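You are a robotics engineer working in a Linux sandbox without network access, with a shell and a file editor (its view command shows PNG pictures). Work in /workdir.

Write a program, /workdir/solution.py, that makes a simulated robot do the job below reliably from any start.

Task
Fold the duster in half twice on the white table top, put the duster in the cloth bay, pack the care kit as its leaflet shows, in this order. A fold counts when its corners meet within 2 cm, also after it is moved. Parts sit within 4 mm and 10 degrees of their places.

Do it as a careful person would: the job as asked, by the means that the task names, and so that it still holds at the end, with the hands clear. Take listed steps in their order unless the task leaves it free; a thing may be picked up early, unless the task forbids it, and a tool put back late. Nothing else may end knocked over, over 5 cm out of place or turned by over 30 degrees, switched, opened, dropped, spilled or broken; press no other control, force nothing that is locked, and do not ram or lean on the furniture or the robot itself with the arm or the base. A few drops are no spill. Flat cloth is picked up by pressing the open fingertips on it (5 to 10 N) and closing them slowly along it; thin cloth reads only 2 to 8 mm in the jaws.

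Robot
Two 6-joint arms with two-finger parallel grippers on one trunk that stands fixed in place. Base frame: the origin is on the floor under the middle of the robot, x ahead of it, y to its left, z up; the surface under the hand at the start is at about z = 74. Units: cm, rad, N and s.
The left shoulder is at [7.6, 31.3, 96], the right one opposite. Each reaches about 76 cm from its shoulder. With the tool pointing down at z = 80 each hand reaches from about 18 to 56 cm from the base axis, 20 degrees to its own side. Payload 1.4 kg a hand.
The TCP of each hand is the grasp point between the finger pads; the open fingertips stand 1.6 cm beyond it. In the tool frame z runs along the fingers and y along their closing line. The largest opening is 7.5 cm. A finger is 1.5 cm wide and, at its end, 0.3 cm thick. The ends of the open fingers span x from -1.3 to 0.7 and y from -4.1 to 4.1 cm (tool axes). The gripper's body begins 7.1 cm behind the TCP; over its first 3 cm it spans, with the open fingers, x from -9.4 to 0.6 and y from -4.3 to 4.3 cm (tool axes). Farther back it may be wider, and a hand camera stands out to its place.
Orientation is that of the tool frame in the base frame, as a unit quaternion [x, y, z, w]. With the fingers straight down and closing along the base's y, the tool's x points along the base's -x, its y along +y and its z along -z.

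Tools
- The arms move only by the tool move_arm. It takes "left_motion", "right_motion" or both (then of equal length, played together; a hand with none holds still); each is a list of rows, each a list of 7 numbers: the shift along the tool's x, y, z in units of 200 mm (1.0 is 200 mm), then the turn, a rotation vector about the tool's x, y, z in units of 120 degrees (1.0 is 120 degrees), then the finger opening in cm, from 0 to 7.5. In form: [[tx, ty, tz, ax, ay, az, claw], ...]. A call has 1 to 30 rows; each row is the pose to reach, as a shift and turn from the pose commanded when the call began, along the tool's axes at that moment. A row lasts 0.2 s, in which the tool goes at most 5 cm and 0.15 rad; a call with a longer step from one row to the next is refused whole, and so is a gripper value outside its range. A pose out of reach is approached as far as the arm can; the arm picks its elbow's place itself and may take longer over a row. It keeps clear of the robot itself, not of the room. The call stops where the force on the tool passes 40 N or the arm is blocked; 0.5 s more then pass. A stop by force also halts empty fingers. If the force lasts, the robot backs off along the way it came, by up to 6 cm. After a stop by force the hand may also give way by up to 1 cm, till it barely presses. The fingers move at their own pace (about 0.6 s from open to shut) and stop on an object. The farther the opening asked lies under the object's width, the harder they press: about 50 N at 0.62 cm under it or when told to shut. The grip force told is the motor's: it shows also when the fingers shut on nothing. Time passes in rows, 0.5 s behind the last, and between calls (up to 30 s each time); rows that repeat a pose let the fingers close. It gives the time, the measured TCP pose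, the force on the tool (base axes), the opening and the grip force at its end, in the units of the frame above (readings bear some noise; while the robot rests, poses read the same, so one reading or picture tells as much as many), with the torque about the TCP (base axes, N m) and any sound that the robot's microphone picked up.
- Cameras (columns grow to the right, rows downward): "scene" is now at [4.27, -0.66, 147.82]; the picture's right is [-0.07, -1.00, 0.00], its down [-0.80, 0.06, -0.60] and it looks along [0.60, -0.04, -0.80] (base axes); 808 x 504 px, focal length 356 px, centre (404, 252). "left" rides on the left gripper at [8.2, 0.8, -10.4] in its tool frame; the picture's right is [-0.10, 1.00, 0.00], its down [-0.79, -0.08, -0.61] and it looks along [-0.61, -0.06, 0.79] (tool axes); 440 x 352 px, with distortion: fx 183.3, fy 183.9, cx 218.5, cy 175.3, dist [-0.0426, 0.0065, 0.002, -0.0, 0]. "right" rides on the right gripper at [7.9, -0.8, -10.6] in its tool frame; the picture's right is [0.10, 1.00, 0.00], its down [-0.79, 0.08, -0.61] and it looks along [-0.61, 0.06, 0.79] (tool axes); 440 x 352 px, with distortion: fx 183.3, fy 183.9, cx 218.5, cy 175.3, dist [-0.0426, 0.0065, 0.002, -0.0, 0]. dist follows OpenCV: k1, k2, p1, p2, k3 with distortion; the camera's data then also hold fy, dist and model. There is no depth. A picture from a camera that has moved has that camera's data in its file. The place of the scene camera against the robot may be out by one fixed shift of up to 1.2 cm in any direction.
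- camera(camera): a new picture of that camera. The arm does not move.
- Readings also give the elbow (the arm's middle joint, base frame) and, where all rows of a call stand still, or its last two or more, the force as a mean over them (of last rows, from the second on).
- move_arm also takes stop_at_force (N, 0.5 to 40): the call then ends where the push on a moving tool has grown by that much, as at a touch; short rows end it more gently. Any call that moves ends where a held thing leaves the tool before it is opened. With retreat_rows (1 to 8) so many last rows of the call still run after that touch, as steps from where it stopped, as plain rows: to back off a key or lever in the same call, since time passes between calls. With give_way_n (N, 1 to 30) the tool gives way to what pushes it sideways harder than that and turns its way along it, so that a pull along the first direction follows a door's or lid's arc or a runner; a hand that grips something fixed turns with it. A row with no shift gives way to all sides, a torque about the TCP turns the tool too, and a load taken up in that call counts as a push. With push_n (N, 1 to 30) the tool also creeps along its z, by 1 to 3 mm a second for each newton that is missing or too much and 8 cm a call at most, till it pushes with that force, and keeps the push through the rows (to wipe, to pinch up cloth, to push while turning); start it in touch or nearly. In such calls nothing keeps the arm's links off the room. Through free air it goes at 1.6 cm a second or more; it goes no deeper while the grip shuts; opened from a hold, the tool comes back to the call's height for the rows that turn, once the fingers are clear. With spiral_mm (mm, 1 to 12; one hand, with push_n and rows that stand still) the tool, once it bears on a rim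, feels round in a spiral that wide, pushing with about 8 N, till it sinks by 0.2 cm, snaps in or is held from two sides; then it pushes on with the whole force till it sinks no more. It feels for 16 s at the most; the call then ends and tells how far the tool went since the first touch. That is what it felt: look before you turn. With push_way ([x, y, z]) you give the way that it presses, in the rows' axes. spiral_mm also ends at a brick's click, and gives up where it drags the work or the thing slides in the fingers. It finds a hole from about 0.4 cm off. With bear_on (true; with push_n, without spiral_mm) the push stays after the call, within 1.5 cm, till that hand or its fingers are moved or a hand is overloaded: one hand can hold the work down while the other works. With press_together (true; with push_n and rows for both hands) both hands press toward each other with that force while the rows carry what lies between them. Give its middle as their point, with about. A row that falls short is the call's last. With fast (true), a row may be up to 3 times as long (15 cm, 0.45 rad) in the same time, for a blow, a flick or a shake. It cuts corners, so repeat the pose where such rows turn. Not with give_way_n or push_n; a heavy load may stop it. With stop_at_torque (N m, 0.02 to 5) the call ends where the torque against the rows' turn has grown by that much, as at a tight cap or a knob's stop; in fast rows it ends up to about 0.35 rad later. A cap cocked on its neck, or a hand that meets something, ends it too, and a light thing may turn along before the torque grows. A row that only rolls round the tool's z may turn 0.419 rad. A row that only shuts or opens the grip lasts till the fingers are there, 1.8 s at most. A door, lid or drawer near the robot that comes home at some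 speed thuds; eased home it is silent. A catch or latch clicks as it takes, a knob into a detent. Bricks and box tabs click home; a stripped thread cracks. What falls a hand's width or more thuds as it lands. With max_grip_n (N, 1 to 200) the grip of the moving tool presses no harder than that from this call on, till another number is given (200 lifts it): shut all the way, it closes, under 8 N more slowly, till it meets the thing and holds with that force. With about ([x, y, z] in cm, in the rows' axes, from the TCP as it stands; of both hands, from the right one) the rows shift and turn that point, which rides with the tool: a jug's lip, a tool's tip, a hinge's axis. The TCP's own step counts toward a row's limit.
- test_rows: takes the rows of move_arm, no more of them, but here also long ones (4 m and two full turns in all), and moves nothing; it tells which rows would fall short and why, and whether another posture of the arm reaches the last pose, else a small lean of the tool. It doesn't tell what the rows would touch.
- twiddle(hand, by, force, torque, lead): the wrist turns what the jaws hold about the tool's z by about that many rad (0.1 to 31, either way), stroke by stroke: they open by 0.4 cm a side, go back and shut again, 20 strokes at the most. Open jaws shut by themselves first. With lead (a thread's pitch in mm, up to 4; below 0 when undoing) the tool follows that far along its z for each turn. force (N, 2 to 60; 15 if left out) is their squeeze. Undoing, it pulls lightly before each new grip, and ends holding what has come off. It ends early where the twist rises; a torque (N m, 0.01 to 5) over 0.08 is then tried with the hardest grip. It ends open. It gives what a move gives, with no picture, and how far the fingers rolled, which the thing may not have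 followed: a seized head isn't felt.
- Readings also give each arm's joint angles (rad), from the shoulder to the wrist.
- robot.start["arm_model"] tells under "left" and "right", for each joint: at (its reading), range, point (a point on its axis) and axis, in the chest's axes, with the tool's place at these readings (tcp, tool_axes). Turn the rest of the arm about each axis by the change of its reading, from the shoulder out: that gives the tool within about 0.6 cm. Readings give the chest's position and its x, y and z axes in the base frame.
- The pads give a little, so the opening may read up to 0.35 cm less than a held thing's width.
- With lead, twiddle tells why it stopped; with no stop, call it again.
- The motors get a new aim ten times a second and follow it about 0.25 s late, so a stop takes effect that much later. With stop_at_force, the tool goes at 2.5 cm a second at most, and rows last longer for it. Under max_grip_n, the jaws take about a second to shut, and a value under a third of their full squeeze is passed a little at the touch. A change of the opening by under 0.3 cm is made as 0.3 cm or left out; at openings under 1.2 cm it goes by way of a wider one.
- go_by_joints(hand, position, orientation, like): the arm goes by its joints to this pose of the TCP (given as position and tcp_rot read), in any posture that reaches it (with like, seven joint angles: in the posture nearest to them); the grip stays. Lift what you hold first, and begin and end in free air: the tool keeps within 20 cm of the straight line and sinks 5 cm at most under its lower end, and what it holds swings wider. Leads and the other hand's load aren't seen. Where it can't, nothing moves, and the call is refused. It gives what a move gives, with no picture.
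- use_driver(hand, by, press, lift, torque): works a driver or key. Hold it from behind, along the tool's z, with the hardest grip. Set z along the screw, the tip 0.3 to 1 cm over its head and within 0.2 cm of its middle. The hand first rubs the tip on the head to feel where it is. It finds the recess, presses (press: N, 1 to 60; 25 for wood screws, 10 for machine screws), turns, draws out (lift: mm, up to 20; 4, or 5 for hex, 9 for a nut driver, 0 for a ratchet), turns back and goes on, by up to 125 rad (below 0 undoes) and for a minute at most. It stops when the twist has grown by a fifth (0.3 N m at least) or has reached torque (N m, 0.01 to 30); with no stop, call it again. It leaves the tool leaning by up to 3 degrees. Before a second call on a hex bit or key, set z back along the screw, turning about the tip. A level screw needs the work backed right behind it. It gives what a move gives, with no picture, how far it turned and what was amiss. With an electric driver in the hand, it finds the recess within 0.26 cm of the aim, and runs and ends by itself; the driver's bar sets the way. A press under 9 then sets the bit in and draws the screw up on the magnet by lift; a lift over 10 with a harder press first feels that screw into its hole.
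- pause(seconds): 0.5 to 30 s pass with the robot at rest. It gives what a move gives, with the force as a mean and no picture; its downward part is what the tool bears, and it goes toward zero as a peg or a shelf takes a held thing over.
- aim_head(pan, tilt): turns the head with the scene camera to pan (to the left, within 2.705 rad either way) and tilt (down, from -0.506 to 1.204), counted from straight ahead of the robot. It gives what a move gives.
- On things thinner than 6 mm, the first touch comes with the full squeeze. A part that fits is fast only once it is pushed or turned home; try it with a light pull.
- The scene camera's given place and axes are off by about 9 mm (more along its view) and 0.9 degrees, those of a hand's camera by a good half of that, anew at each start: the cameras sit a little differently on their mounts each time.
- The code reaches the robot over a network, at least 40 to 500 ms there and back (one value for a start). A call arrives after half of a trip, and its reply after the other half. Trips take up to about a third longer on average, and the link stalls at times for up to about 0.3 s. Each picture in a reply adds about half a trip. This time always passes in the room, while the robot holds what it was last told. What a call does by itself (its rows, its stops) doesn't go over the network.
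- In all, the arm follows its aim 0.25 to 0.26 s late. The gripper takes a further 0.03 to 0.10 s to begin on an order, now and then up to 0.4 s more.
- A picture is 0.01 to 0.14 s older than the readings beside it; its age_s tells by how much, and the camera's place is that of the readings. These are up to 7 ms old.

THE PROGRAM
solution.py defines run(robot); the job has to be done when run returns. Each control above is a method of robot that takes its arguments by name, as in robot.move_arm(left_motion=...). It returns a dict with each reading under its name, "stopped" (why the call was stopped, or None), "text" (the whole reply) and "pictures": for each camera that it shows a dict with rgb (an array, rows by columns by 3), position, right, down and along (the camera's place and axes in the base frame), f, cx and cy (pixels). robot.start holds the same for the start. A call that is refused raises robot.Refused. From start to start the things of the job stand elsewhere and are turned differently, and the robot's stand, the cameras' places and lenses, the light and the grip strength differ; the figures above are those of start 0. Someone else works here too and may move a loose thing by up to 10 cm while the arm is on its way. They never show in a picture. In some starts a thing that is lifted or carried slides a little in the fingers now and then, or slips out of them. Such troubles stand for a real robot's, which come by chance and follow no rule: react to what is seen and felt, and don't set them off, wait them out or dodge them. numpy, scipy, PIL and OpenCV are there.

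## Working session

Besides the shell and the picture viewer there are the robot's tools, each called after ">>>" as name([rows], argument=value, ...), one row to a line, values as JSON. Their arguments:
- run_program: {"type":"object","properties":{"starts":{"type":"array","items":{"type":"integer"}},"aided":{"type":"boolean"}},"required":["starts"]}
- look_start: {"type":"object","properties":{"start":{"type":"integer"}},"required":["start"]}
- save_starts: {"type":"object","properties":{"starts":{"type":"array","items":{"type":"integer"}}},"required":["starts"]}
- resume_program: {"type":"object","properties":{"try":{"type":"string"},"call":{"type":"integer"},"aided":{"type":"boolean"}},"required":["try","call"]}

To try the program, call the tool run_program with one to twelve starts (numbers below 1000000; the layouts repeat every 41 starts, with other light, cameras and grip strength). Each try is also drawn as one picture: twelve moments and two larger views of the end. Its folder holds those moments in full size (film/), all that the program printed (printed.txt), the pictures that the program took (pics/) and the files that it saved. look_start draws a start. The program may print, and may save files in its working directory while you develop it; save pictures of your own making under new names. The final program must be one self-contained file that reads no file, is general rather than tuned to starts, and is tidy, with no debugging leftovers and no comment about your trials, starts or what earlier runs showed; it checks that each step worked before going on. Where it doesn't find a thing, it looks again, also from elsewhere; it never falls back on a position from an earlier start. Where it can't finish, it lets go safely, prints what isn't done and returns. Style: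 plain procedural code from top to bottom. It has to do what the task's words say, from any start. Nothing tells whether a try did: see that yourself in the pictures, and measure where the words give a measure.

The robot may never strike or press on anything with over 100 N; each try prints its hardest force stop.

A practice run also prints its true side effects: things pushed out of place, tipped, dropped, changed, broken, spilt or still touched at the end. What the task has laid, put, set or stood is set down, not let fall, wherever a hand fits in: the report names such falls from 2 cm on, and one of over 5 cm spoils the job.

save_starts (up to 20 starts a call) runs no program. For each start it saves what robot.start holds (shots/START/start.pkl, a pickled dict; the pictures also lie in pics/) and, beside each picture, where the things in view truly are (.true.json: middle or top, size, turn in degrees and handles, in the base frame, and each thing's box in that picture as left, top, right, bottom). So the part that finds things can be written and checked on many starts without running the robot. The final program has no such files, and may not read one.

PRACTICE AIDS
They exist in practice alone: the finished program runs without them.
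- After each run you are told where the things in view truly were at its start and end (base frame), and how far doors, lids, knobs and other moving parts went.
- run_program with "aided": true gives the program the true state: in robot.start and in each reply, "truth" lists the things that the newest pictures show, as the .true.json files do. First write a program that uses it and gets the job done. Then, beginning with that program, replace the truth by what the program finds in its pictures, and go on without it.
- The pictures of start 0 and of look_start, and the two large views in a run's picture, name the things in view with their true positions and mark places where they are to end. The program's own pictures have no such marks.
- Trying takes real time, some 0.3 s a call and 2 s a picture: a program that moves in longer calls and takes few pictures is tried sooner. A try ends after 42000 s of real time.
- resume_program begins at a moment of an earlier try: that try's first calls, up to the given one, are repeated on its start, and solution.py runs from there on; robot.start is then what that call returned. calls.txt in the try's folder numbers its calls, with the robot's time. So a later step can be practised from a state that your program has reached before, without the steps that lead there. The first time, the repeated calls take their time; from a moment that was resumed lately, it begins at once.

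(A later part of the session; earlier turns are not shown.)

```bash
cd /workdir/dev; cat m0.py l0.py m3.py e9.py dbg2.py dbg3.py ed.py s2.py sel.py
```

```text
def cycles(limit, most=9, upto=3):
    t0, chance, done = S['last']['time'], 0.0, 0
    S.setdefault('trailing', S['zone']); S.setdefault('last step', ''); S.setdefault('folds', 0); S.setdefault('felt table', {hand: TABLE_Z for hand in SIDE})
    S.setdefault('variant', int(abs(S['table'][0]) * 100)); S['sample'] = True
    losses = 0
    while S['last']['time'] < t0 + limit and done < most:
        try:
            withdraw()
            outline = see_cloth('loop')
            pickle.dump((outline, tr(), gauge()), open('o%03d.pkl' % _N[0], 'wb'))
            note_duster(outline)
            folds = S['folds'] if losses < 4 else 0
            middle, angle, length, width = rectangle_of(outline)
            if folds == 3:
                print('INBAY', is_in_bay(outline), is_square(outline))
                sample_view(corner_view('right', outline), 'bay', heading(S['open corner'] - math.pi / 4)); park('right')
                S['folds'], done = 0, done + 1
                S['trailing'] = sum(diagonal_of(outline))
            elif folds == 2 and is_square(outline):
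                mark('packet%d' % _N[0])
                sample_view(corner_view('left', outline), 'packet', heading(S['open corner'] - math.pi / 4)); park('left')
                stow(outline)
            elif folds == 1 and is_strip(outline) and abs(angle) > 0.45:
                print('HALF', strip_err(heading(angle + math.pi / 2))); mark('half%d' % _N[0])
                turn_strip(outline)
            elif folds == 1 and is_strip(outline):
                set_layers(outline); print('STRIP', angle, strip_err(heading(angle + math.pi / 2))); mark('strip%d' % _N[0])
                second_fold(outline)
            elif folds == 1 and abs(angle) > 1.1 and length > 27 and width < 18:
                print('REJECTED', 1, dists()); S['folds'] = 0
                unfold(outline)
            else:
                if S['folds']:
                    print('REJECTED', S['folds'], dists()); chance = 0.0
                    S['trailing'] = sum(diagonal_of(outline)) if S['folds'] == 2 else middle + left_of(heading(angle)) * width / 2 - heading(angle) * length / 2
                S['folds'] = 0
                chance += 0.5
                spread_more(outline, chance + 4 * losses)
            losses = 0
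        except LostHold:
            import traceback
            print('LOST', gap('left'), gap('right'), [f.name for f in traceback.extract_tb(__import__('sys').exc_info()[2])][1:]); lay_aside(); losses += 1

def run(robot):
    begin(robot)
    survey_things(calibrate())
    choose_zone(); park('left', 'right'); print('zone', S['zone'], S['table'])
    S['dice'] = np.random.default_rng(0)
    try:
        note_duster(see_cloth('start'))
        bring_pockets_in_reach(); park('left', 'right')
        clear_zone()
        cycles(700, 2)
    except Failed as e:
        print('FAILED', e)

def run(robot):
    t = round(robot.start['time'], 1)
    run_, tag = {509.3: ('082_start7', 'strip35'), 510.5: ('082_start1', 'strip36'), 750.0: ('082_start4', 'strip52')}[t]
    resume(robot, run_, tag)
    S['shut'] = {'left': 0.25, 'right': 0.2}
    for _ in range(2):
        try:
            outline = see_cloth('loop'); note_duster(outline)
            second_fold(outline)
            withdraw(); outline = see_cloth('loop'); note_duster(outline)
            sample_view(corner_view('left', outline), 'packet', heading(S['open corner'] - math.pi / 4))
            break
        except LostHold:
            print('LOST', gap('left'), gap('right')); lay_aside()

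def cloth_mask(view):
    a, b, light = np.moveaxis(cv2.GaussianBlur(view["tones"], (0, 0), 0.7), -1, 0)
    return np.uint8((a > 0.27) & (a < 0.7) & (b > 0.55)) * view["free"]

def run(robot):
    begin(robot)
    views = calibrate()
    print('calibrated')
    survey_things(views)
    park('left', 'right')
    v = look('scene')
    c = max(cv2.findContours(cloth_mask(v), cv2.RETR_EXTERNAL, cv2.CHAIN_APPROX_NONE)[0], key=cv2.contourArea)
    P = on_plane(v, c[:, 0], 75)[:, :2]
    (x, y), (w, h), a = cv2.minAreaRect(P.astype(np.float32))
    S['duster'] = ((np.array([x, y, 75.5]), rot([0, 0, d(a)])), np.array([w / 2, h / 2, 2.0]), False)
    print(S['duster'])
    dump('survey')
    try:
        y0 = S['caddy'][0][1]
        bring_pockets_in_reach()
        for name in PARTS:
            pack(name)
            print('packed', name)
        slide_caddy_sideways(y0)
    except Failed as e:
        print('FAILED', e)
    park('left', 'right')
    snap()


import pickle, builtins
_LOGF=open('log.txt','w')
def print(*a):
    builtins.print('%6.1f'%S.get('last',{}).get('time',0),*a,file=_LOGF); _LOGF.flush()
np.set_printoptions(suppress=True,precision=2,linewidth=200)
d=math.radians
_N=[0]
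TN={'pot':'touch up pot','tin':'green beeswax tin','bottle':'worktop oil bottle','cork':'cork block',**{c:c+' filler stick' for c in ("black", "brown", "yellow", "white")}}
def tr():
    t=S.get('truth',{}).get('duster')
    return t and (t['own_corners'],t['lies_open'],t['top_z'])
def keep(cam,tag,pts=(),shapes=(),k=1):
    _N[0]+=1
    im=cv2.resize(cam['rgb'][:,:,::-1],None,fx=k,fy=k,interpolation=cv2.INTER_CUBIC).copy()
    for p in pts:
        u=(project(cam,p)+.5)*k-.5; cv2.drawMarker(im,(int(round(u[0])),int(round(u[1]))),(255,0,0),cv2.MARKER_CROSS,9,1)
    for sh,pose in shapes:
        _,px,_,ok=edges_seen(sh,cam,pose[0][None],pose[1])
        for u in (px[ok]+.5)*k-.5: cv2.circle(im,(int(round(u[0])),int(round(u[1]))),0,(255,255,0),-1)
    cv2.imwrite(f's{_N[0]:03d}_{tag}.png',im if cam['name']=='scene' else im[::-1,::-1])
def snap(name='scene',tag=''):
    c=picture(name); keep(c,name+tag); print('snap',_N[0],name,tag,tr()); return c
def st(h,tag=''):
    l=S['last']; print(tag,h,'p',S['pose'][h][0],'aim',S['aim'][h][0],'F',l[h+'_ft_force'],'T',l[h+'_wrist_torque'],'gap',l[h+'_finger_gap'],l[h+'_gripper_force'],l['stopped'])
def top(tag='',cam=None,pts=(),k=7,c=None):
    cam=cam or picture('scene'); _N[0]+=1
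    c=c if c is not None else S['zone']['middle']
    x1,y1=c[0]+25,c[1]+25
    X,Y=np.meshgrid(x1-np.arange(50*k)/k,y1-np.arange(50*k)/k,indexing='ij')
    im=sample(cam['rgb'],project(cam,np.stack([X,Y,0*X+74.2],-1)))[:,:,::-1].copy()
    t=S['truth'].get('duster')
    if t:
        for i,q in enumerate(t['own_corners']): cv2.putText(im,str(i),(int((y1-q[1])*k)-4,int((x1-q[0])*k)+4),0,0.5,(255,0,0),1)
    for q in pts: cv2.drawMarker(im,(int((y1-q[1])*k),int((x1-q[0])*k)),(0,160,0),cv2.MARKER_CROSS,9,1)
    cv2.imwrite(f's{_N[0]:03d}_{tag}.png',im)
    print('top',_N[0],tag,tr())
    return cam
def dist():
    if not tr(): return
    C=np.array(tr()[0]); print('   dist',[round(norm(C[i]-C[j]),1) for i,j in((0,1),(1,2),(2,3),(3,0),(0,2),(1,3))])
def dump(tag):
    pickle.dump({k:v for k,v in S.items() if k not in('robot','last')},open(f'state_{tag}.pkl','wb'))

def top(tag='',cam=None,outline=None,k=6,c=None,pts=()):
    cam=cam or picture('scene'); _N[0]+=1
    c=c if c is not None else S['zone']+[14,0]
    x1,y1=c[0]+24,c[1]+25
    X,Y=np.meshgrid(x1-np.arange(48*k)/k,y1-np.arange(50*k)/k,indexing='ij')
    im=sample(cam['rgb'],project(cam,np.stack([X,Y,0*X+74.2],-1)))[:,:,::-1].copy()
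    px=lambda q:(int((y1-q[1])*k),int((x1-q[0])*k))
    t=S['truth'].get('duster'); off=gauge()
    if t:
        for i,q in enumerate(t['own_corners']):
            u=px(np.array(q[:2])+off); cv2.putText(im,str(i),(u[0]-4,u[1]+4),0,0.45,(255,0,0),1)
    if outline is not None:
        for q in corners_of(outline):
            if q['flaw']<1.5: cv2.line(im,px(q['tip']-q['inward']*2.5),px(q['tip']-q['inward']*1),(0,160,0) if q['flaw']<1 else (0,0,255),2)
    for q in pts: cv2.drawMarker(im,px(q),(0,160,0),cv2.MARKER_CROSS,9,1)
    cv2.imwrite(f's{_N[0]:03d}_T{tag}.png',im)
    print('top',_N[0],tag,tr(),'area',outline is not None and round(area_of(outline)), dists())
    return cam
def gauge():
    t=S['truth'].get('care kit caddy')
    if t and 'gauge' not in S: S['gauge']=S['caddy'][0][:2]-t['centre'][:2]
    return S.get('gauge',np.zeros(2))
def dists():
    if not tr(): return
    C=np.array(tr()[0]); return [round(norm(C[i]-C[j]),1) for i,j in((0,1),(1,2),(2,3),(3,0),(0,2),(1,3))]
def near_corner(p):
    if not tr(): return
    E=np.array(tr()[0])[:,:2]+gauge()-p; i=int(np.linalg.norm(E,axis=1).argmin()); return i,E[i].round(1)
def resume(robot,run,tag):
    begin(robot); keepers={k:S[k] for k in('robot','last')}
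    S.update(pickle.load(open(f'/workdir/runs/{run}/state_{tag}.pkl','rb'))); S.update(keepers); note(robot.start)
def mark(tag):
    note(S['robot'].pause(seconds=0.5)); dump(tag); print('MARK',tag)
def watch(hand, tag):
    keep(look(hand), hand + '_' + tag.replace(' ', '')); print(tag, tr(), dists(), gap(hand), 'tip', tip_of(hand))
def pairs(ahead):
    if not tr(): return
    C=np.array(tr()[0]); A=np.array([[*ahead,0],[*left_of(ahead),0],[0,0,1]]); m=C.mean(0); m[2]=74
    return 'in frame', ((C-m)@A.T).round(1).tolist()
def variant():
    import os
    for k in range(1000):
        try: os.mkdir(f'/tmp/variant/{k}'); return k
        except FileExistsError: pass
def set_layers(outline):
    if not tr(): return
    C=np.array(tr()[0]); o=np.argsort(C[:,0]); far,near=list(o[2:]),list(o[:2])
    mate={f:next((n for n in near if (n-f)%2),near[0]) for f in far}
    far.sort(key=lambda f:C[f,2]+C[mate[f],2])
    S['layers']=[far[0],far[1],mate[far[1]],mate[far[0]]]
def layers(ahead):
    if not tr() or 'layers' not in S: return
    S['truth']={t['name']:t for t in S['last'].get('truth',[])} if S['last'].get('truth') and 0 else S['truth']
    C=np.array(tr()[0])[S['layers']]; A=np.array([[*ahead,0],[*left_of(ahead),0],[0,0,1]])
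    return ' '.join('(%.1f %.1f %.1f)'%tuple(v) for v in ((C-at(C[0],74))@A.T)[1:])+' max %.1f'%max(dists())
def sample_view(view,tag,ahead):
    _N[0]+=1
    pickle.dump(dict(view={k:view[k] for k in('pose','f','c','dist','rgb','name','gap','tool')},truth=tr(),gauge=gauge(),
        S={k:v for k,v in S.items() if k in('fix','own gripper','caddy','table','parts','layers','open corner','zone','far')}),open(f'v{_N[0]:03d}_{tag}.pkl','wb'))
    keep(view,tag); print(tag.upper(),layers(ahead))
def strip_err(ahead):
    if not tr(): return
    C=np.array(tr()[0]); A=np.array([[*ahead,0],[*left_of(ahead),0],[0,0,1]]); Q=(C-C.mean(0))@A.T
    o=np.argsort(-Q[:,1]); out=[]
    for pair in (o[:2],o[2:]):
        b,t=sorted(pair,key=lambda i:C[i,2]); out.append('(%.1f %.1f %.1f)'%tuple(Q[t]-Q[b]))
    return ' '.join(out)
def side_view(hand,corner,ahead,yaw,pitch,tag):
    S['grip'][hand]=OPEN
    R=tool(yaw,pitch); cam=R@np.array([8.0,0,-12.1])
    ok=travel({hand:[holding(hand,corner+heading(yaw)*(1.5),2.6,R)]})
    view=look(hand); S['far']=(corner,ahead); sample_view(view,tag,ahead)
def samples1(end,ahead):
    S.pop('layers',None); S['ahead']=ahead
    watch('left','released'); watch('right','released'); print('FOLDED',strip_err(ahead))
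def samples2(end,ahead,width):
    S['ahead']=ahead
    watch('left','released'); print('RELEASED',layers(ahead))
def ironed(hand,tip,outward):
    play([{hand:(S['aim'][hand][0]-at(outward*3.0,0),S['aim'][hand][1],OPEN)}]*4)
    view=look(hand); S['far']=(tip,outward); sample_view(view,('one' if S['folds']==1 else 'two')+hand,S['ahead'])
    print('IRONED',hand,strip_err(S['ahead']) if S['folds']==1 else layers(S['ahead']), 'moved', near_corner(tip))
def sub(f,a,b,n=1):
    s=open('/workdir/dev/'+f).read(); assert s.count(a)>=1,(f,a); open('/workdir/dev/'+f,'w').write(s.replace(a,b) if n==0 else s.replace(a,b,n))
def func(f,name,new):
    """replaces the top-level function name by new text"""
    import re
    s=open('/workdir/dev/'+f).read(); i=s.index('def '+name+'(')
    m=re.search(r'\n\n\n(?=\S)',s[i:]); j=i+m.start() if m else len(s)
    open('/workdir/dev/'+f,'w').write(s[:i]+new.strip('\n')+s[j:] if new.strip() else s[:i]+s[j+3:])
"""s2.py run_glob: compact story of each start"""
import sys,glob,re
for d in sorted(glob.glob('/workdir/runs/'+sys.argv[1])):
    L=open(d+'/log.txt').read().split('\n'); out=d.split('start')[-1]+':'
    for l in L:
        m=re.search(r'top (\d+) loop .*?\]\], ([\d.]+), ([\d.]+)\) area (\d+) \[(.*)\]',l)
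        if m: out+=' %s=%d'%(m[1],float(m[2])*100); D=sorted(map(float,m[5].split(',')))
        m=re.search(r' (TURN|ENDS|TRAIL|EDGE|FLAT|LOST|REJECTED|FAILED|UNFOLD|FAR)',l)
        if m: out+={'TURN':' U','ENDS':' N','TRAIL':' T','EDGE':' E','FLAT':' F','UNFOLD':' unf','FAR':' f','LOST':' lost','REJECTED':' rej(%.1f %.1f %.1f)'%(D[0],D[1],D[-1]),'FAILED':' FAILED'}[m[1]]
        if ' FOLDED' in l: out+=' FOLDED'+l.split('FOLDED')[1]
        if ' IRONED right' in l: out+=' IRON'+l.split('right')[1].split('moved')[0]
        if ' SCOOP' in l: out+=' SCOOP(%s %s)'%tuple(l.split('SCOOP')[1].split()[:2])
        if ' RELEASED' in l: out+=' REL'+l.split('max')[-1]
        if ' STRIP' in l: out+=' STRIP(%.1f %.1f)'%(D[0],D[1])
        if ' PACKET' in l: out+=' PACKET(%.1f)'%D[-1]
        if ' BAY' in l: out+=' BAY(%.1f)'%D[-1]
        if 'PLAY' in l and not out.endswith('!'): out+=' '+('slip' if 'left the tool' in l else 'arm' if 'other arm' in l else 'body' if 'body' in l else '?')+'!'
    print(out)
"""sel.py regex size run_dir...: montage of the debug pictures whose names match; one row per run."""
import sys,glob,cv2,numpy as np,os,re
rx,H=re.compile(sys.argv[1]),int(sys.argv[2]); rows=[]
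for a in sys.argv[3:]:
    d,*r=a.split(':'); lo,hi=map(int,r) if r else (0,999)
    for dd in sorted(glob.glob('/workdir/runs/'+d)):
        cur=[]
        for f in sorted(glob.glob(dd+'/s[0-9]*.png')):
            b=os.path.basename(f)
            if not (lo<=int(b[1:4])<=hi and rx.search(b)): continue
            im=cv2.imread(f)
            if im.shape[:2]==(352,440) and not os.environ.get('FULL'): im=im[70:330,80:360]
            im=cv2.resize(im,(im.shape[1]*H//im.shape[0],H),interpolation=cv2.INTER_AREA)
            cv2.putText(im,('' if cur else dd.split('start')[-1]+': ')+b[1:-4].lstrip('0'),(2,12),0,0.42,(0,0,255),1)
            if cur and sum(c.shape[1] for c in cur)+im.shape[1]>int(os.environ.get('W',2000)): rows.append(np.hstack(cur)); cur=[]
            cur.append(im)
        if cur: rows.append(np.hstack(cur))
W=max(r.shape[1] for r in rows)
cv2.imwrite('/tmp/m.png',np.vstack([np.pad(r,((0,0),(0,W-r.shape[1]),(0,0))) for r in rows]))
```

```bash
cd /workdir/dev; cat a_core.py b_cal.py
```

```text
"""Folds the duster twice, puts it in the cloth bay and packs the care kit."""
import math
import re

import cv2
import numpy as np
from scipy.optimize import linear_sum_assignment
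from scipy.spatial import cKDTree
from scipy.spatial.transform import Rotation

# Lengths are in cm and angles in rad. Poses are (position, axes) in the base frame, corrected by the calibration.
TABLE_Z = 74.0
OPEN = 7.5
UP = np.array([0.0, 0.0, 1.0])
SIDE = {"left": 1.0, "right": -1.0}
TIP = np.array([0.0, 0.0, 1.6])
FINGERS_DOWN = np.diag([-1.0, 1.0, -1.0])

# The arms' build: a yaw joint on a column, three pitch joints, a side joint and a roll joint.
# The columns stand on a plate, given by its front left top corner.
BASE = {"left": np.array([6.0, 30.0, 96.0]), "right": np.array([6.0, -30.0, 96.0])}
PLATE = np.array([16.3, 46.0, 86.0])
WRIST_IN_TOOL = np.array([-4.4, 0.0, -16.64])
UPPER, FORE, WRIST_LINK, SHOULDER_OUT, FORE_BEND = 26.4, 25.22, 7.39, 2.0, 0.2404
LOW = np.array([-2.58, -1.53, 0.55, -1.535, -1.535, -2.059])
HIGH = np.array([2.58, 2.05, 3.054, 1.535, 1.535, 2.059])

S = {}


class Failed(Exception):
    """A step could not be done."""


# ---------------------------------------------------------------- geometry

def rot(v):
    return cv2.Rodrigues(np.array(v, float))[0]


def rotvec(m):
    return Rotation.from_matrix(m).as_rotvec()


def norm(v):
    return float(np.linalg.norm(v))


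def unit(v):
    v = np.asarray(v, float)
    return v / (np.linalg.norm(v, axis=-1, keepdims=True) + 1e-12)


def wrap(angle, period=2 * math.pi):
    return (angle + period / 2) % period - period / 2


def at(xy, z):
    return np.array([xy[0], xy[1], z], float)


def heading(angle):
    return np.array([math.cos(angle), math.sin(angle)])


def angle_of(v):
    return math.atan2(v[1], v[0])


def left_of(v):
    return np.array([-v[1], v[0]])


def chain(a, b):
    return a[0] + a[1] @ b[0], a[1] @ b[1]


def inverse(a):
    return -a[1].T @ a[0], a[1].T


def raised(pose, height):
    return pose[0] + UP * height, pose[1]


def turned(pose, angle):
    return pose[0], pose[1] @ rot([0, 0, angle])


def nudged(pose, change):
    return pose[0] + change[:3], rot(change[3:6]) @ pose[1]


def robust_fit(errors, x, spread, scales):
    """Finds the x near zero (within about spread) that makes most of the errors small; scales narrow down."""
    x, spread = np.array(x, float), np.asarray(spread, float)
    for scale in scales:
        error = errors(x)
        slope = np.stack([(errors(x + 1e-5 * step) - error) / 1e-5 for step in np.eye(len(x))], 1)
        change = np.zeros(len(x))
        for _ in range(6):
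            weighted = slope.T / (scale ** 2 + (error + slope @ change) ** 2)
            change = -np.linalg.solve(weighted @ slope + np.diag(spread ** -2), weighted @ error + x / spread ** 2)
        x += change
    return x


# ---------------------------------------------------------------- the arms' kinematics

def tool(yaw=0.0, pitch=0.0, roll=0.0):
    """Fingers down, then leaning towards the heading yaw by pitch; they close across that heading."""
    return rot([0, 0, yaw]) @ rot([0, -pitch, 0]) @ rot([roll, 0, 0]) @ FINGERS_DOWN


def bearing(hand, p):
    return angle_of(np.asarray(p, float)[:2] - BASE[hand][:2])


def wrist_axes(angles):
    return rot([0, angles[0] - math.pi, 0]) @ rot([angles[1], 0, 0]) @ FINGERS_DOWN @ rot([0, 0, angles[2]])


def wrist_angles(hand, p, R):
    local = rot([0, 0, -bearing(hand, p + R @ WRIST_IN_TOOL)]) @ R
    z = local[:, 2]
    link = unit([z[0], 0, z[2]])
    x = np.array([link[2], 0, -link[0]])
    return np.array([math.atan2(link[0], link[2]) % (2 * math.pi), math.asin(np.clip(z[1], -1, 1)),
                     math.atan2(np.cross(x, local[:, 0]) @ z, x @ local[:, 0])])


def wrist_pose(hand, p, angles):
    local = wrist_axes(angles)
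    across = -(local @ WRIST_IN_TOOL)[1] / max(norm((p - BASE[hand])[:2]), 1e-6)
    return rot([0, 0, bearing(hand, p) - math.asin(np.clip(across, -1, 1))]) @ local


def joints_for(hand, p, R):
    w = p + R @ WRIST_IN_TOOL - BASE[hand]
    aim, side, roll = wrist_angles(hand, p, R)
    out = norm(w[:2]) - WRIST_LINK * math.sin(aim) - SHOULDER_OUT
    high = w[2] - WRIST_LINK * math.cos(aim)
    bend = math.acos(np.clip((out ** 2 + high ** 2 - UPPER ** 2 - FORE ** 2) / (2 * UPPER * FORE), -1, 1))
    shoulder = math.atan2(out, high) - math.atan2(FORE * math.sin(bend), UPPER + FORE * math.cos(bend))
    elbow = bend + FORE_BEND
    return np.array([angle_of(w), shoulder, elbow, wrap(aim - shoulder - elbow), side, roll])


def pose_for(hand, q):
    links = ((UPPER, q[1]), (FORE, q[1] + q[2] - FORE_BEND), (WRIST_LINK, q[1] + q[2] + q[3]))
    wrist = [SHOULDER_OUT + sum(size * math.sin(a) for size, a in links), 0,
             sum(size * math.cos(a) for size, a in links)]
    turn = rot([0, 0, q[0]])
    R = turn @ wrist_axes([q[1] + q[2] + q[3], q[4], q[5]])
    return BASE[hand] + turn @ wrist - R @ WRIST_IN_TOOL, R


def true_pose(hand, read):
    """Where the tool really is when the motors read this pose."""
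    fix = S["fix"][hand]
    return chain(chain(fix["base"], pose_for(hand, joints_for(hand, *read) + fix["joints"])), fix["tool"])


def motor_joints(hand, p, R):
    fix = S["fix"][hand]
    return joints_for(hand, *chain(chain(inverse(fix["base"]), (p, R)), inverse(fix["tool"]))) - fix["joints"]


def margin(hand, p, R, joints=slice(6)):
    """How far the nearest joint is from its limit at this pose; below zero it is out of reach."""
    q = motor_joints(hand, p, R)
    return float(np.minimum(q - LOW, HIGH - q)[joints].min())


# ---------------------------------------------------------------- moving

def note(reply):
    S["last"] = reply
    for hand in SIDE:
        S["read"][hand] = (np.array(reply[hand + "_position"], float),
                           Rotation.from_quat(reply[hand + "_tcp_rot"]).as_matrix())
        S["pose"][hand] = true_pose(hand, S["read"][hand])
    return reply


def resync(*hands):
    """Takes the pose that a hand has reached as the one commanded."""
    for hand in hands:
        S["sent"][hand], S["aim"][hand] = S["read"][hand], S["pose"][hand]


def other_hand(hand):
    return "left" if hand == "right" else "right"


def gap(hand):
    return S["last"][hand + "_finger_gap"]


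def row_of(step, opening):
    return [float(v) for v in (*step[0] / 20, *rotvec(step[1]) / math.radians(120), opening)]


def play(frames, **options):
    """Runs rows given as {hand: (position, axes, opening)}; tells whether all of them ran in full."""
    frames = rows_through(frames)
    for first in range(0, len(frames), 30):
        chunk = frames[first:first + 30]
        motions, sent = {}, {}
        for hand in chunk[0]:
            motions[hand + "_motion"] = []
            for p, R, opening in (frame[hand] for frame in chunk):
                sent[hand] = pose_for(hand, motor_joints(hand, p, R))
                motions[hand + "_motion"].append(row_of(chain(inverse(S["sent"][hand]), sent[hand]), opening))
        reply = note(S["robot"].move_arm(**motions, **options))
        whole = not reply["stopped"] and "hand out of reach" not in reply["text"]
        for hand, (p, R, opening) in chunk[-1].items():
            S["grip"][hand], S["sent"][hand], S["aim"][hand] = opening, sent[hand], (p, R)
            if not whole or "push_n" in options or norm(p - S["pose"][hand][0]) > 6:
                resync(hand)
        if not whole:
            print("   PLAY", reply["stopped"], [l for l in reply["text"].split("\n") if "out of reach" in l])  # DEV
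            return False
    return True


def rows_through(frames, step=4.6):
    """Fills in rows between frames so that no hand passes the limits of a row."""
    last = {hand: S["aim"][hand] for hand in frames[0]}
    rows = []
    for frame in frames:
        turns = {hand: rotvec(last[hand][1].T @ frame[hand][1]) for hand in frame}
        count = max(1, *(math.ceil(max(norm(frame[hand][0] - last[hand][0]) / step, norm(turns[hand]) / 0.135))
                         for hand in frame))
        for share in np.arange(1, count + 1) / count:
            rows.append({hand: (last[hand][0] + (p - last[hand][0]) * share,
                                last[hand][1] @ rot(turns[hand] * share), opening)
                         for hand, (p, _, opening) in frame.items()})
        last = {hand: frame[hand][:2] for hand in frame}
    return rows


def reachable_pose(hand, p, angles):
    """The pose with these wrist angles, the fingers leaning outwards as much as the reach needs."""
    for lean in np.arange(0, 1.5, 0.015):
        R = wrist_pose(hand, p, angles - [lean, 0, 0])
        if margin(hand, p, R, slice(1, 4)) > 0.04:
            return R
    return wrist_pose(hand, p, angles)


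def frames_along(ways, step=4.0):
    """Frames that take each hand through its list of (position, axes); the hands pass their way points together."""
    last = {hand: (S["aim"][hand][0], wrist_angles(hand, *S["aim"][hand])) for hand in ways}
    frames = []
    for goals in zip(*ways.values()):
        goals = {hand: (p, wrist_angles(hand, p, R)) for hand, (p, R) in zip(ways, goals)}
        count = max(1, *(math.ceil(max(norm(p - last[hand][0]) / step, np.abs(a - last[hand][1]).max() / 0.115))
                         for hand, (p, a) in goals.items()))
        for share in np.arange(1, count + 1) / count:
            frame = {}
            for hand, (p, angles) in goals.items():
                p0, angles0 = last[hand]
                between = p0 + (p - p0) * share
                frame[hand] = (between, reachable_pose(hand, between, angles0 + (angles - angles0) * share),
                               S["grip"][hand])
            frames.append(frame)
        last = goals
    return frames


def travel(ways, step=4.0, **options):
    return play(frames_along(ways, step), **options)


def accepted(ways):
    """Asks the robot whether the hands could take their ways, from the second pose on, without meeting the robot itself."""
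    motions = {hand + "_motion": [row_of(chain(inverse(S["sent"][hand]), pose_for(hand, motor_joints(hand, *pose))),
                                         S["grip"][hand]) for pose in way] for hand, way in ways.items()}
    short = " ".join(re.findall(r"fall short: row ([\d, ]+)", S["robot"].test_rows(**motions)["text"]))
    return all(row == "1" for row in re.findall(r"\d+", short))


def has_room(hand, pose, spare=0.7):
    """Whether the hand keeps clear of the robot's own body at this pose, with some room to spare."""
    p, R = pose
    return p[0] > 30 or p[2] > 98 and abs(p[1]) > 50 or accepted({hand: [(p + [10, 0, 8], R), (p + [0, 0, 3], R), (p - [spare, 0, 0], R)]})


def with_room(hand, pose):
    """The same pose, moved as far ahead as it takes to clear the robot's own body."""
    return next(moved for moved in ((pose[0] + [ahead, 0, 0], pose[1]) for ahead in range(0, 32, 2))
                if has_room(hand, moved))


def straight(hand, p, R=None, step=3.0, rest=0, **options):
    """Moves in a straight line without changing the lean for the sake of reach."""
    frame = {hand: (np.asarray(p, float), S["aim"][hand][1] if R is None else R, S["grip"][hand])}
    return play(rows_through([frame], step) + [frame] * rest, **options)


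def set_grip(hands, openings, **options):
    return play([{hand: (*S["aim"][hand], opening) for hand in hands} for opening in openings], **options)


def park(*hands):
    """Lifts the hands and takes them to the sides, out of the scene camera's way."""
    ways = {}
    for hand in hands:
        p, R = S["aim"][hand]
        rest = (np.array([22.0, 52.0 * SIDE[hand], 100.0]), tool(0.9 * SIDE[hand], 0.1))
        if norm(p - rest[0]) > 3:
            up = with_room(hand, (at(p, max(p[2], 94.0)), R))
            ways[hand] = [up, (np.array([max(up[0][0], 30.0), up[0][1], up[0][2]]), R) if abs(p[1]) < 44 else up, rest]
    if ways and not travel(ways):
        for hand, way in ways.items():
            if not travel({hand: [(S["aim"][hand][0] + [6, 0, 3], S["aim"][hand][1]), way[-1]]}):
                regain_posture(hand, way[-1])


def regain_posture(hand, pose):
    """Takes an arm that is stuck, as with its elbow bent the wrong way, to this pose by its joints."""
    q = motor_joints(hand, *pose)
    p, R = pose_for(hand, q)
    try:
        note(S["robot"].go_by_joints(hand=hand, position=p.tolist(), like=np.insert(q, 2, 0.0).tolist(),
                                     orientation=Rotation.from_matrix(R).as_quat().tolist()))
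    except S["robot"].Refused as refusal:
        print("The arm cannot be moved by its joints:", refusal)
    resync(hand)


# ---------------------------------------------------------------- cameras

def camera_of(shot):
    axes = np.array([shot["right"], shot["down"], shot["along"]], float).T
    return {"pose": (np.array(shot["position"], float), Rotation.from_matrix(axes).as_matrix()),
            "f": np.array([shot["f"], shot.get("fy", shot["f"])], float),
            "c": np.array([shot["cx"], shot["cy"]], float),
            "dist": np.array(shot.get("dist", np.zeros(5)), float), "rgb": np.asarray(shot["rgb"], np.uint8)}


def raw_picture(name):
    reply = S["robot"].camera(camera=name)
    S["truth"] = {t["name"]: t for t in reply.get("truth", [])}  # DEV
    return dict(camera_of(reply["pictures"][name]), name=name, gap=gap(name) if name in SIDE else None)


def calibrated(cam):
    """The same picture with the camera's true pose; of a hand's camera also with the tool's pose at that moment."""
    fix = S["fix"][cam["name"]]
    if cam["name"] == "scene":
        return dict(cam, pose=nudged(cam["pose"], fix))
    held_at = true_pose(cam["name"], chain(cam["pose"], inverse(fix["told mount"])))
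    return dict(cam, pose=chain(held_at, fix["mount"]), tool=held_at)


def picture(name):
    return calibrated(raw_picture(name))


def distort(xy, k):
    x, y = xy[..., 0], xy[..., 1]
    r2 = np.minimum(x * x + y * y, 3.5)
    radial = 1 + r2 * (k[0] + r2 * (k[1] + r2 * k[4]))
    return np.stack([x * radial + 2 * k[2] * x * y + k[3] * (r2 + 2 * x * x),
                     y * radial + k[2] * (r2 + 2 * y * y) + 2 * k[3] * x * y], -1)


def project(cam, points):
    q = (np.asarray(points, float) - cam["pose"][0]) @ cam["pose"][1]
    return distort(q[..., :2] / np.maximum(q[..., 2:], 0.01), cam["dist"]) * cam["f"] + cam["c"]


def sights(cam, pixels):
    """The unit rays through these pixels in the camera's own axes."""
    seen = (np.asarray(pixels, float) - cam["c"]) / cam["f"]
    xy = seen.copy()
    for _ in range(8):
        xy += seen - distort(xy, cam["dist"])
    return unit(np.concatenate([xy, np.ones_like(xy[..., :1])], -1))


def on_plane(cam, pixels, z):
    p, R = cam["pose"]
    rays = sights(cam, pixels) @ R.T
    return p + rays * ((z - p[2]) / np.minimum(rays[..., 2], -1e-3))[..., None]


def sample(image, pixels, outside=None):
    """The image's values at these pixels; beyond its border outside, or else the border's."""
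    pixels = np.clip(pixels, -1e4, 1e4).astype(np.float32)
    flat = pixels.reshape(-1, 2)
    padded = np.zeros((-(-len(flat) // 256) * 256, 2), np.float32)
    padded[:len(flat)] = flat
    border = cv2.BORDER_REPLICATE if outside is None else cv2.BORDER_CONSTANT
    values = cv2.remap(image, padded.reshape(-1, 256, 2), None, cv2.INTER_LINEAR, borderMode=border,
                       borderValue=[outside or 0] * 4)
    return values.reshape(-1, *image.shape[2:])[:len(flat)].reshape(pixels.shape[:-1] + image.shape[2:])


# ---------------------------------------------------------------- calibration

# Poses of the left hand (x, y, z, yaw, pitch, roll) from which it surveys the room; the right hand mirrors them.
SURVEY = [(26, 38, 95, 0.3, 0.0, 0.0), (38, 34, 93, -0.5, 0.15, 0.25), (47, 30, 95, 0.1, 0.55, 0.0),
          (30, 24, 94, 0.6, 0.0, 0.0), (25, 22, 99, -0.3, 0.2, -0.3), (45, 12, 94, -0.45, 0.5, 0.25),
          (32, 10, 94, -1.2, 0.05, 0.0), (34, 8, 93, 0.1, 0.1, -0.25)]
FINGER_POINTS = np.array([[0.72, 3.86, 1.38], [0.72, -3.86, 1.38]])
NO_CHANGE = (np.zeros(3), np.eye(3))


def gripper_silhouette(views):
    """What stays dark in all of a hand's pictures is its own gripper. Gives that mask and the fingertips' pixels."""
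    brightest = np.max([view["rgb"].max(2) for view in views], 0)
    fine = cv2.resize(brightest, None, fx=4, fy=4, interpolation=cv2.INTER_CUBIC)
    tips = []
    for guess in project(dict(views[0], pose=S["fix"][views[0]["name"]]["told mount"]), FINGER_POINTS):
        corner = ((guess + 0.5) * 4).astype(int) - 80
        patch = fine[corner[1]:corner[1] + 190, corner[0]:corner[0] + 160]
        level = (np.percentile(patch, 5) + np.median(patch[:40])) / 2
        _, labels, stats, _ = cv2.connectedComponentsWithStats((patch < level).astype(np.uint8))
        rows, columns = np.nonzero(labels == 1 + np.argmax(stats[1:, cv2.CC_STAT_AREA]))
        tips.append((corner + [columns[rows < rows.min() + 4].mean() + 0.5, rows.min()]) / 4 - 0.5)
    return (brightest < level).astype(np.uint8), np.array(tips)


def features(cam, hidden):
    """The picture's key points as rays with descriptors, and its straight edges as normals of their planes."""
    grey = cv2.cvtColor(cam["rgb"], cv2.COLOR_RGB2GRAY)
    free = 1 - cv2.dilate(hidden, np.ones((15, 15), np.uint8))
    points, marks = cv2.SIFT_create(1500, contrastThreshold=0.015).detectAndCompute(
        np.uint8(np.sqrt(grey / 255) * 255), free)
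    ends = cv2.createLineSegmentDetector().detect(grey)[0].reshape(-1, 2, 2)
    ends = ends[(np.linalg.norm(ends[:, 0] - ends[:, 1], axis=1) > 25) & (sample(free, ends.mean(1)) > 0)]
    return {"rays": sights(cam, np.array([point.pt for point in points]) - 0.25),
            "marks": np.sqrt(marks / marks.sum(1, keepdims=True)),
            "edges": unit(np.cross(sights(cam, ends[:, 0]), sights(cam, ends[:, 1])))}


def matching_rays(a, b, pose_a, pose_b, slack):
    """Pairs of key points that look alike and whose rays meet within slack."""
    rays_a, rays_b, base = a["rays"] @ pose_a[1].T, b["rays"] @ pose_b[1].T, unit(pose_b[0] - pose_a[0])
    meet = (np.abs(unit(np.cross(base, rays_a)) @ rays_b.T) < slack) & \
           ((rays_a @ base)[:, None] > rays_b @ base - slack)
    alike = np.where(meet, a["marks"] @ b["marks"].T, 0)
    i, j = np.arange(len(alike)), alike.argmax(1)
    best, mutual = alike[i, j], alike.argmax(0)[j] == i
    alike[i, j] = 0
    good = mutual & (best > 0.88) & (1 - best < 0.62 * (1 - alike.max(1)))
    return np.stack([a["rays"][i[good]], b["rays"][j[good]]], 1)


def arm_fix(hand, change, lean):
    """Joint offsets, the column's shift and lean, and the tool's offset on the wrist, from 15 and 2 numbers."""
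    tilt = rot([*lean, 0])
    return {"joints": change[:6], "base": (BASE[hand] - tilt @ BASE[hand] + change[6:9], tilt),
            "tool": nudged(NO_CHANGE, change[9:15])}


def fit_calibration(views):
    """Adjusts the arms and the scene camera till all pictures agree and the room's edges are plumb and level."""
    arm = [0.012, 0.012, 0.004, 0.03, 0.03, 0.04, 0.8, 0.25, 0.1] + [0.05] * 3 + [0.006] * 3
    backlash = [0.0025, 0.0008, 0.0008, 0.0014, 0.002, 0.002]
    spread = np.array(2 * arm + [0.015] * 2 + [1.0] * 3 + [0.02] * 3 + len(views) * backlash)
    found = [features(view, S["own gripper"].get(view["name"], 0 * view["rgb"][..., 0])) for view in views]
    joints = [view["name"] in SIDE and joints_for(
        view["name"], *chain(view["pose"], inverse(S["fix"][view["name"]]["told mount"]))) for view in views]

    def fixes(x):
        return {"left": arm_fix("left", x[:15], x[30:32]), "right": arm_fix("right", x[15:30], x[30:32])}

    def poses(x):
        result, fix = [], fixes(x)
        for view, q, play_now in zip(views, joints, x[38:].reshape(-1, 6)):
            name = view["name"]
            if name == "scene":
                result.append(nudged(view["pose"], x[32:38]))
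            else:
                wrist = chain(fix[name]["base"], pose_for(name, q + fix[name]["joints"] + play_now))
                result.append(chain(chain(wrist, fix[name]["tool"]), S["fix"][name]["mount"]))
        return result

    def errors(x):
        p, R = (np.array(part) for part in zip(*poses(x)))
        a, b = np.einsum("nkij,nkj->kni", R[pairs], rays)
        base = p[pairs[:, 1]] - p[pairs[:, 0]]
        miss = (np.cross(base, a) * b).sum(1) / np.linalg.norm(np.hstack([np.cross(base, a), np.cross(base, b)]), axis=1)
        return np.concatenate([miss, (R[edge_view, edge_axis] * edges).sum(1)])

    x = np.zeros(len(spread))
    for slack, edge_slack, scales in ((0.13, 0.0, (0.05, 0.02, 0.008)), (0.03, 0.03, (0.01, 0.005)),
                                      (0.012, 0.012, (0.004, 0.004))):
        now = poses(x)
        matches = {(i, j): matching_rays(found[i], found[j], now[i], now[j], slack)
                   for i in range(len(views)) for j in range(i)}
        matches = {pair: both for pair, both in matches.items() if len(both) >= 4}
        pairs = np.array([pair for pair, both in matches.items() for _ in both])
        rays = np.vstack(list(matches.values()))
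        edge_view = np.concatenate([np.full(len(one["edges"]), i) for i, one in enumerate(found)])
        edges = np.vstack([one["edges"] for one in found])
        off_axis = np.abs(np.vstack([one["edges"] @ pose[1].T for one, pose in zip(found, now)]))
        straight_ones = off_axis.min(1) < edge_slack
        edge_view, edges, edge_axis = edge_view[straight_ones], edges[straight_ones], off_axis.argmin(1)[straight_ones]
        x = robust_fit(errors, x, spread, scales)
    for hand, fix in fixes(x).items():
        S["fix"][hand].update(fix)
    S["fix"]["scene"] = x[32:38]
    S["dev x"] = x  # DEV
    return int((np.abs(errors(x)[:len(pairs)]) < 0.005).sum())


def fit_mount(hand, views, tools):
    """Finds how the camera sits on the gripper from where the fingertips show in its pictures."""
    told = [chain(inverse(held_at), view["pose"]) for view, held_at in zip(views, tools)]
    told = (np.mean([p for p, _ in told], 0), Rotation.from_matrix([R for _, R in told]).mean().as_matrix())
    S["fix"][hand]["told mount"] = told
    S["own gripper"][hand], tips = gripper_silhouette(views)
    change = robust_fit(lambda x: (project(dict(views[0], pose=nudged(told, x)), FINGER_POINTS) - tips).ravel(),
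                        np.zeros(6), [0.4] * 3 + [0.005] * 3, (5, 1, 0.3))
    S["fix"][hand]["mount"] = nudged(told, change)
    S["dev mount " + hand] = change  # DEV


def calibrate():
    """Surveys the room with all three cameras and works out the arms' and cameras' errors. Gives the pictures."""
    S["grip"] = {hand: OPEN for hand in SIDE}
    park("left", "right")
    note(S["robot"].aim_head(pan=0.0, tilt=1.03))
    views, tools = [raw_picture("scene")], {hand: [] for hand in SIDE}
    for both in zip(SURVEY, SURVEY[::-1]):
        travel({hand: [(np.array([x, y * SIDE[hand], z], float), tool(yaw * SIDE[hand], pitch, roll * SIDE[hand]))]
                for hand, (x, y, z, yaw, pitch, roll) in zip(SIDE, both)})
        note(S["robot"].pause(seconds=0.5))
        for hand in SIDE:
            views.append(raw_picture(hand))
            tools[hand].append(S["read"][hand])
    park("left", "right")
    for hand in SIDE:
        fit_mount(hand, [view for view in views if view["name"] == hand], tools[hand])
    if fit_calibration(views) < 250:
        raise Failed("the cameras' pictures could not be brought to agree")
    note(S["last"])
    for hand in SIDE:
        S["aim"][hand] = true_pose(hand, S["sent"][hand])
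    return [calibrated(view) for view in views]


def begin(robot):
    S.clear()
    S.update(robot=robot, read={}, pose={}, sent={}, aim={}, grip={hand: OPEN for hand in SIDE},
             fix={hand: arm_fix(hand, np.zeros(15), np.zeros(2)) for hand in SIDE})
    S["own gripper"] = {}
    note(robot.start)
    resync("left", "right")
```

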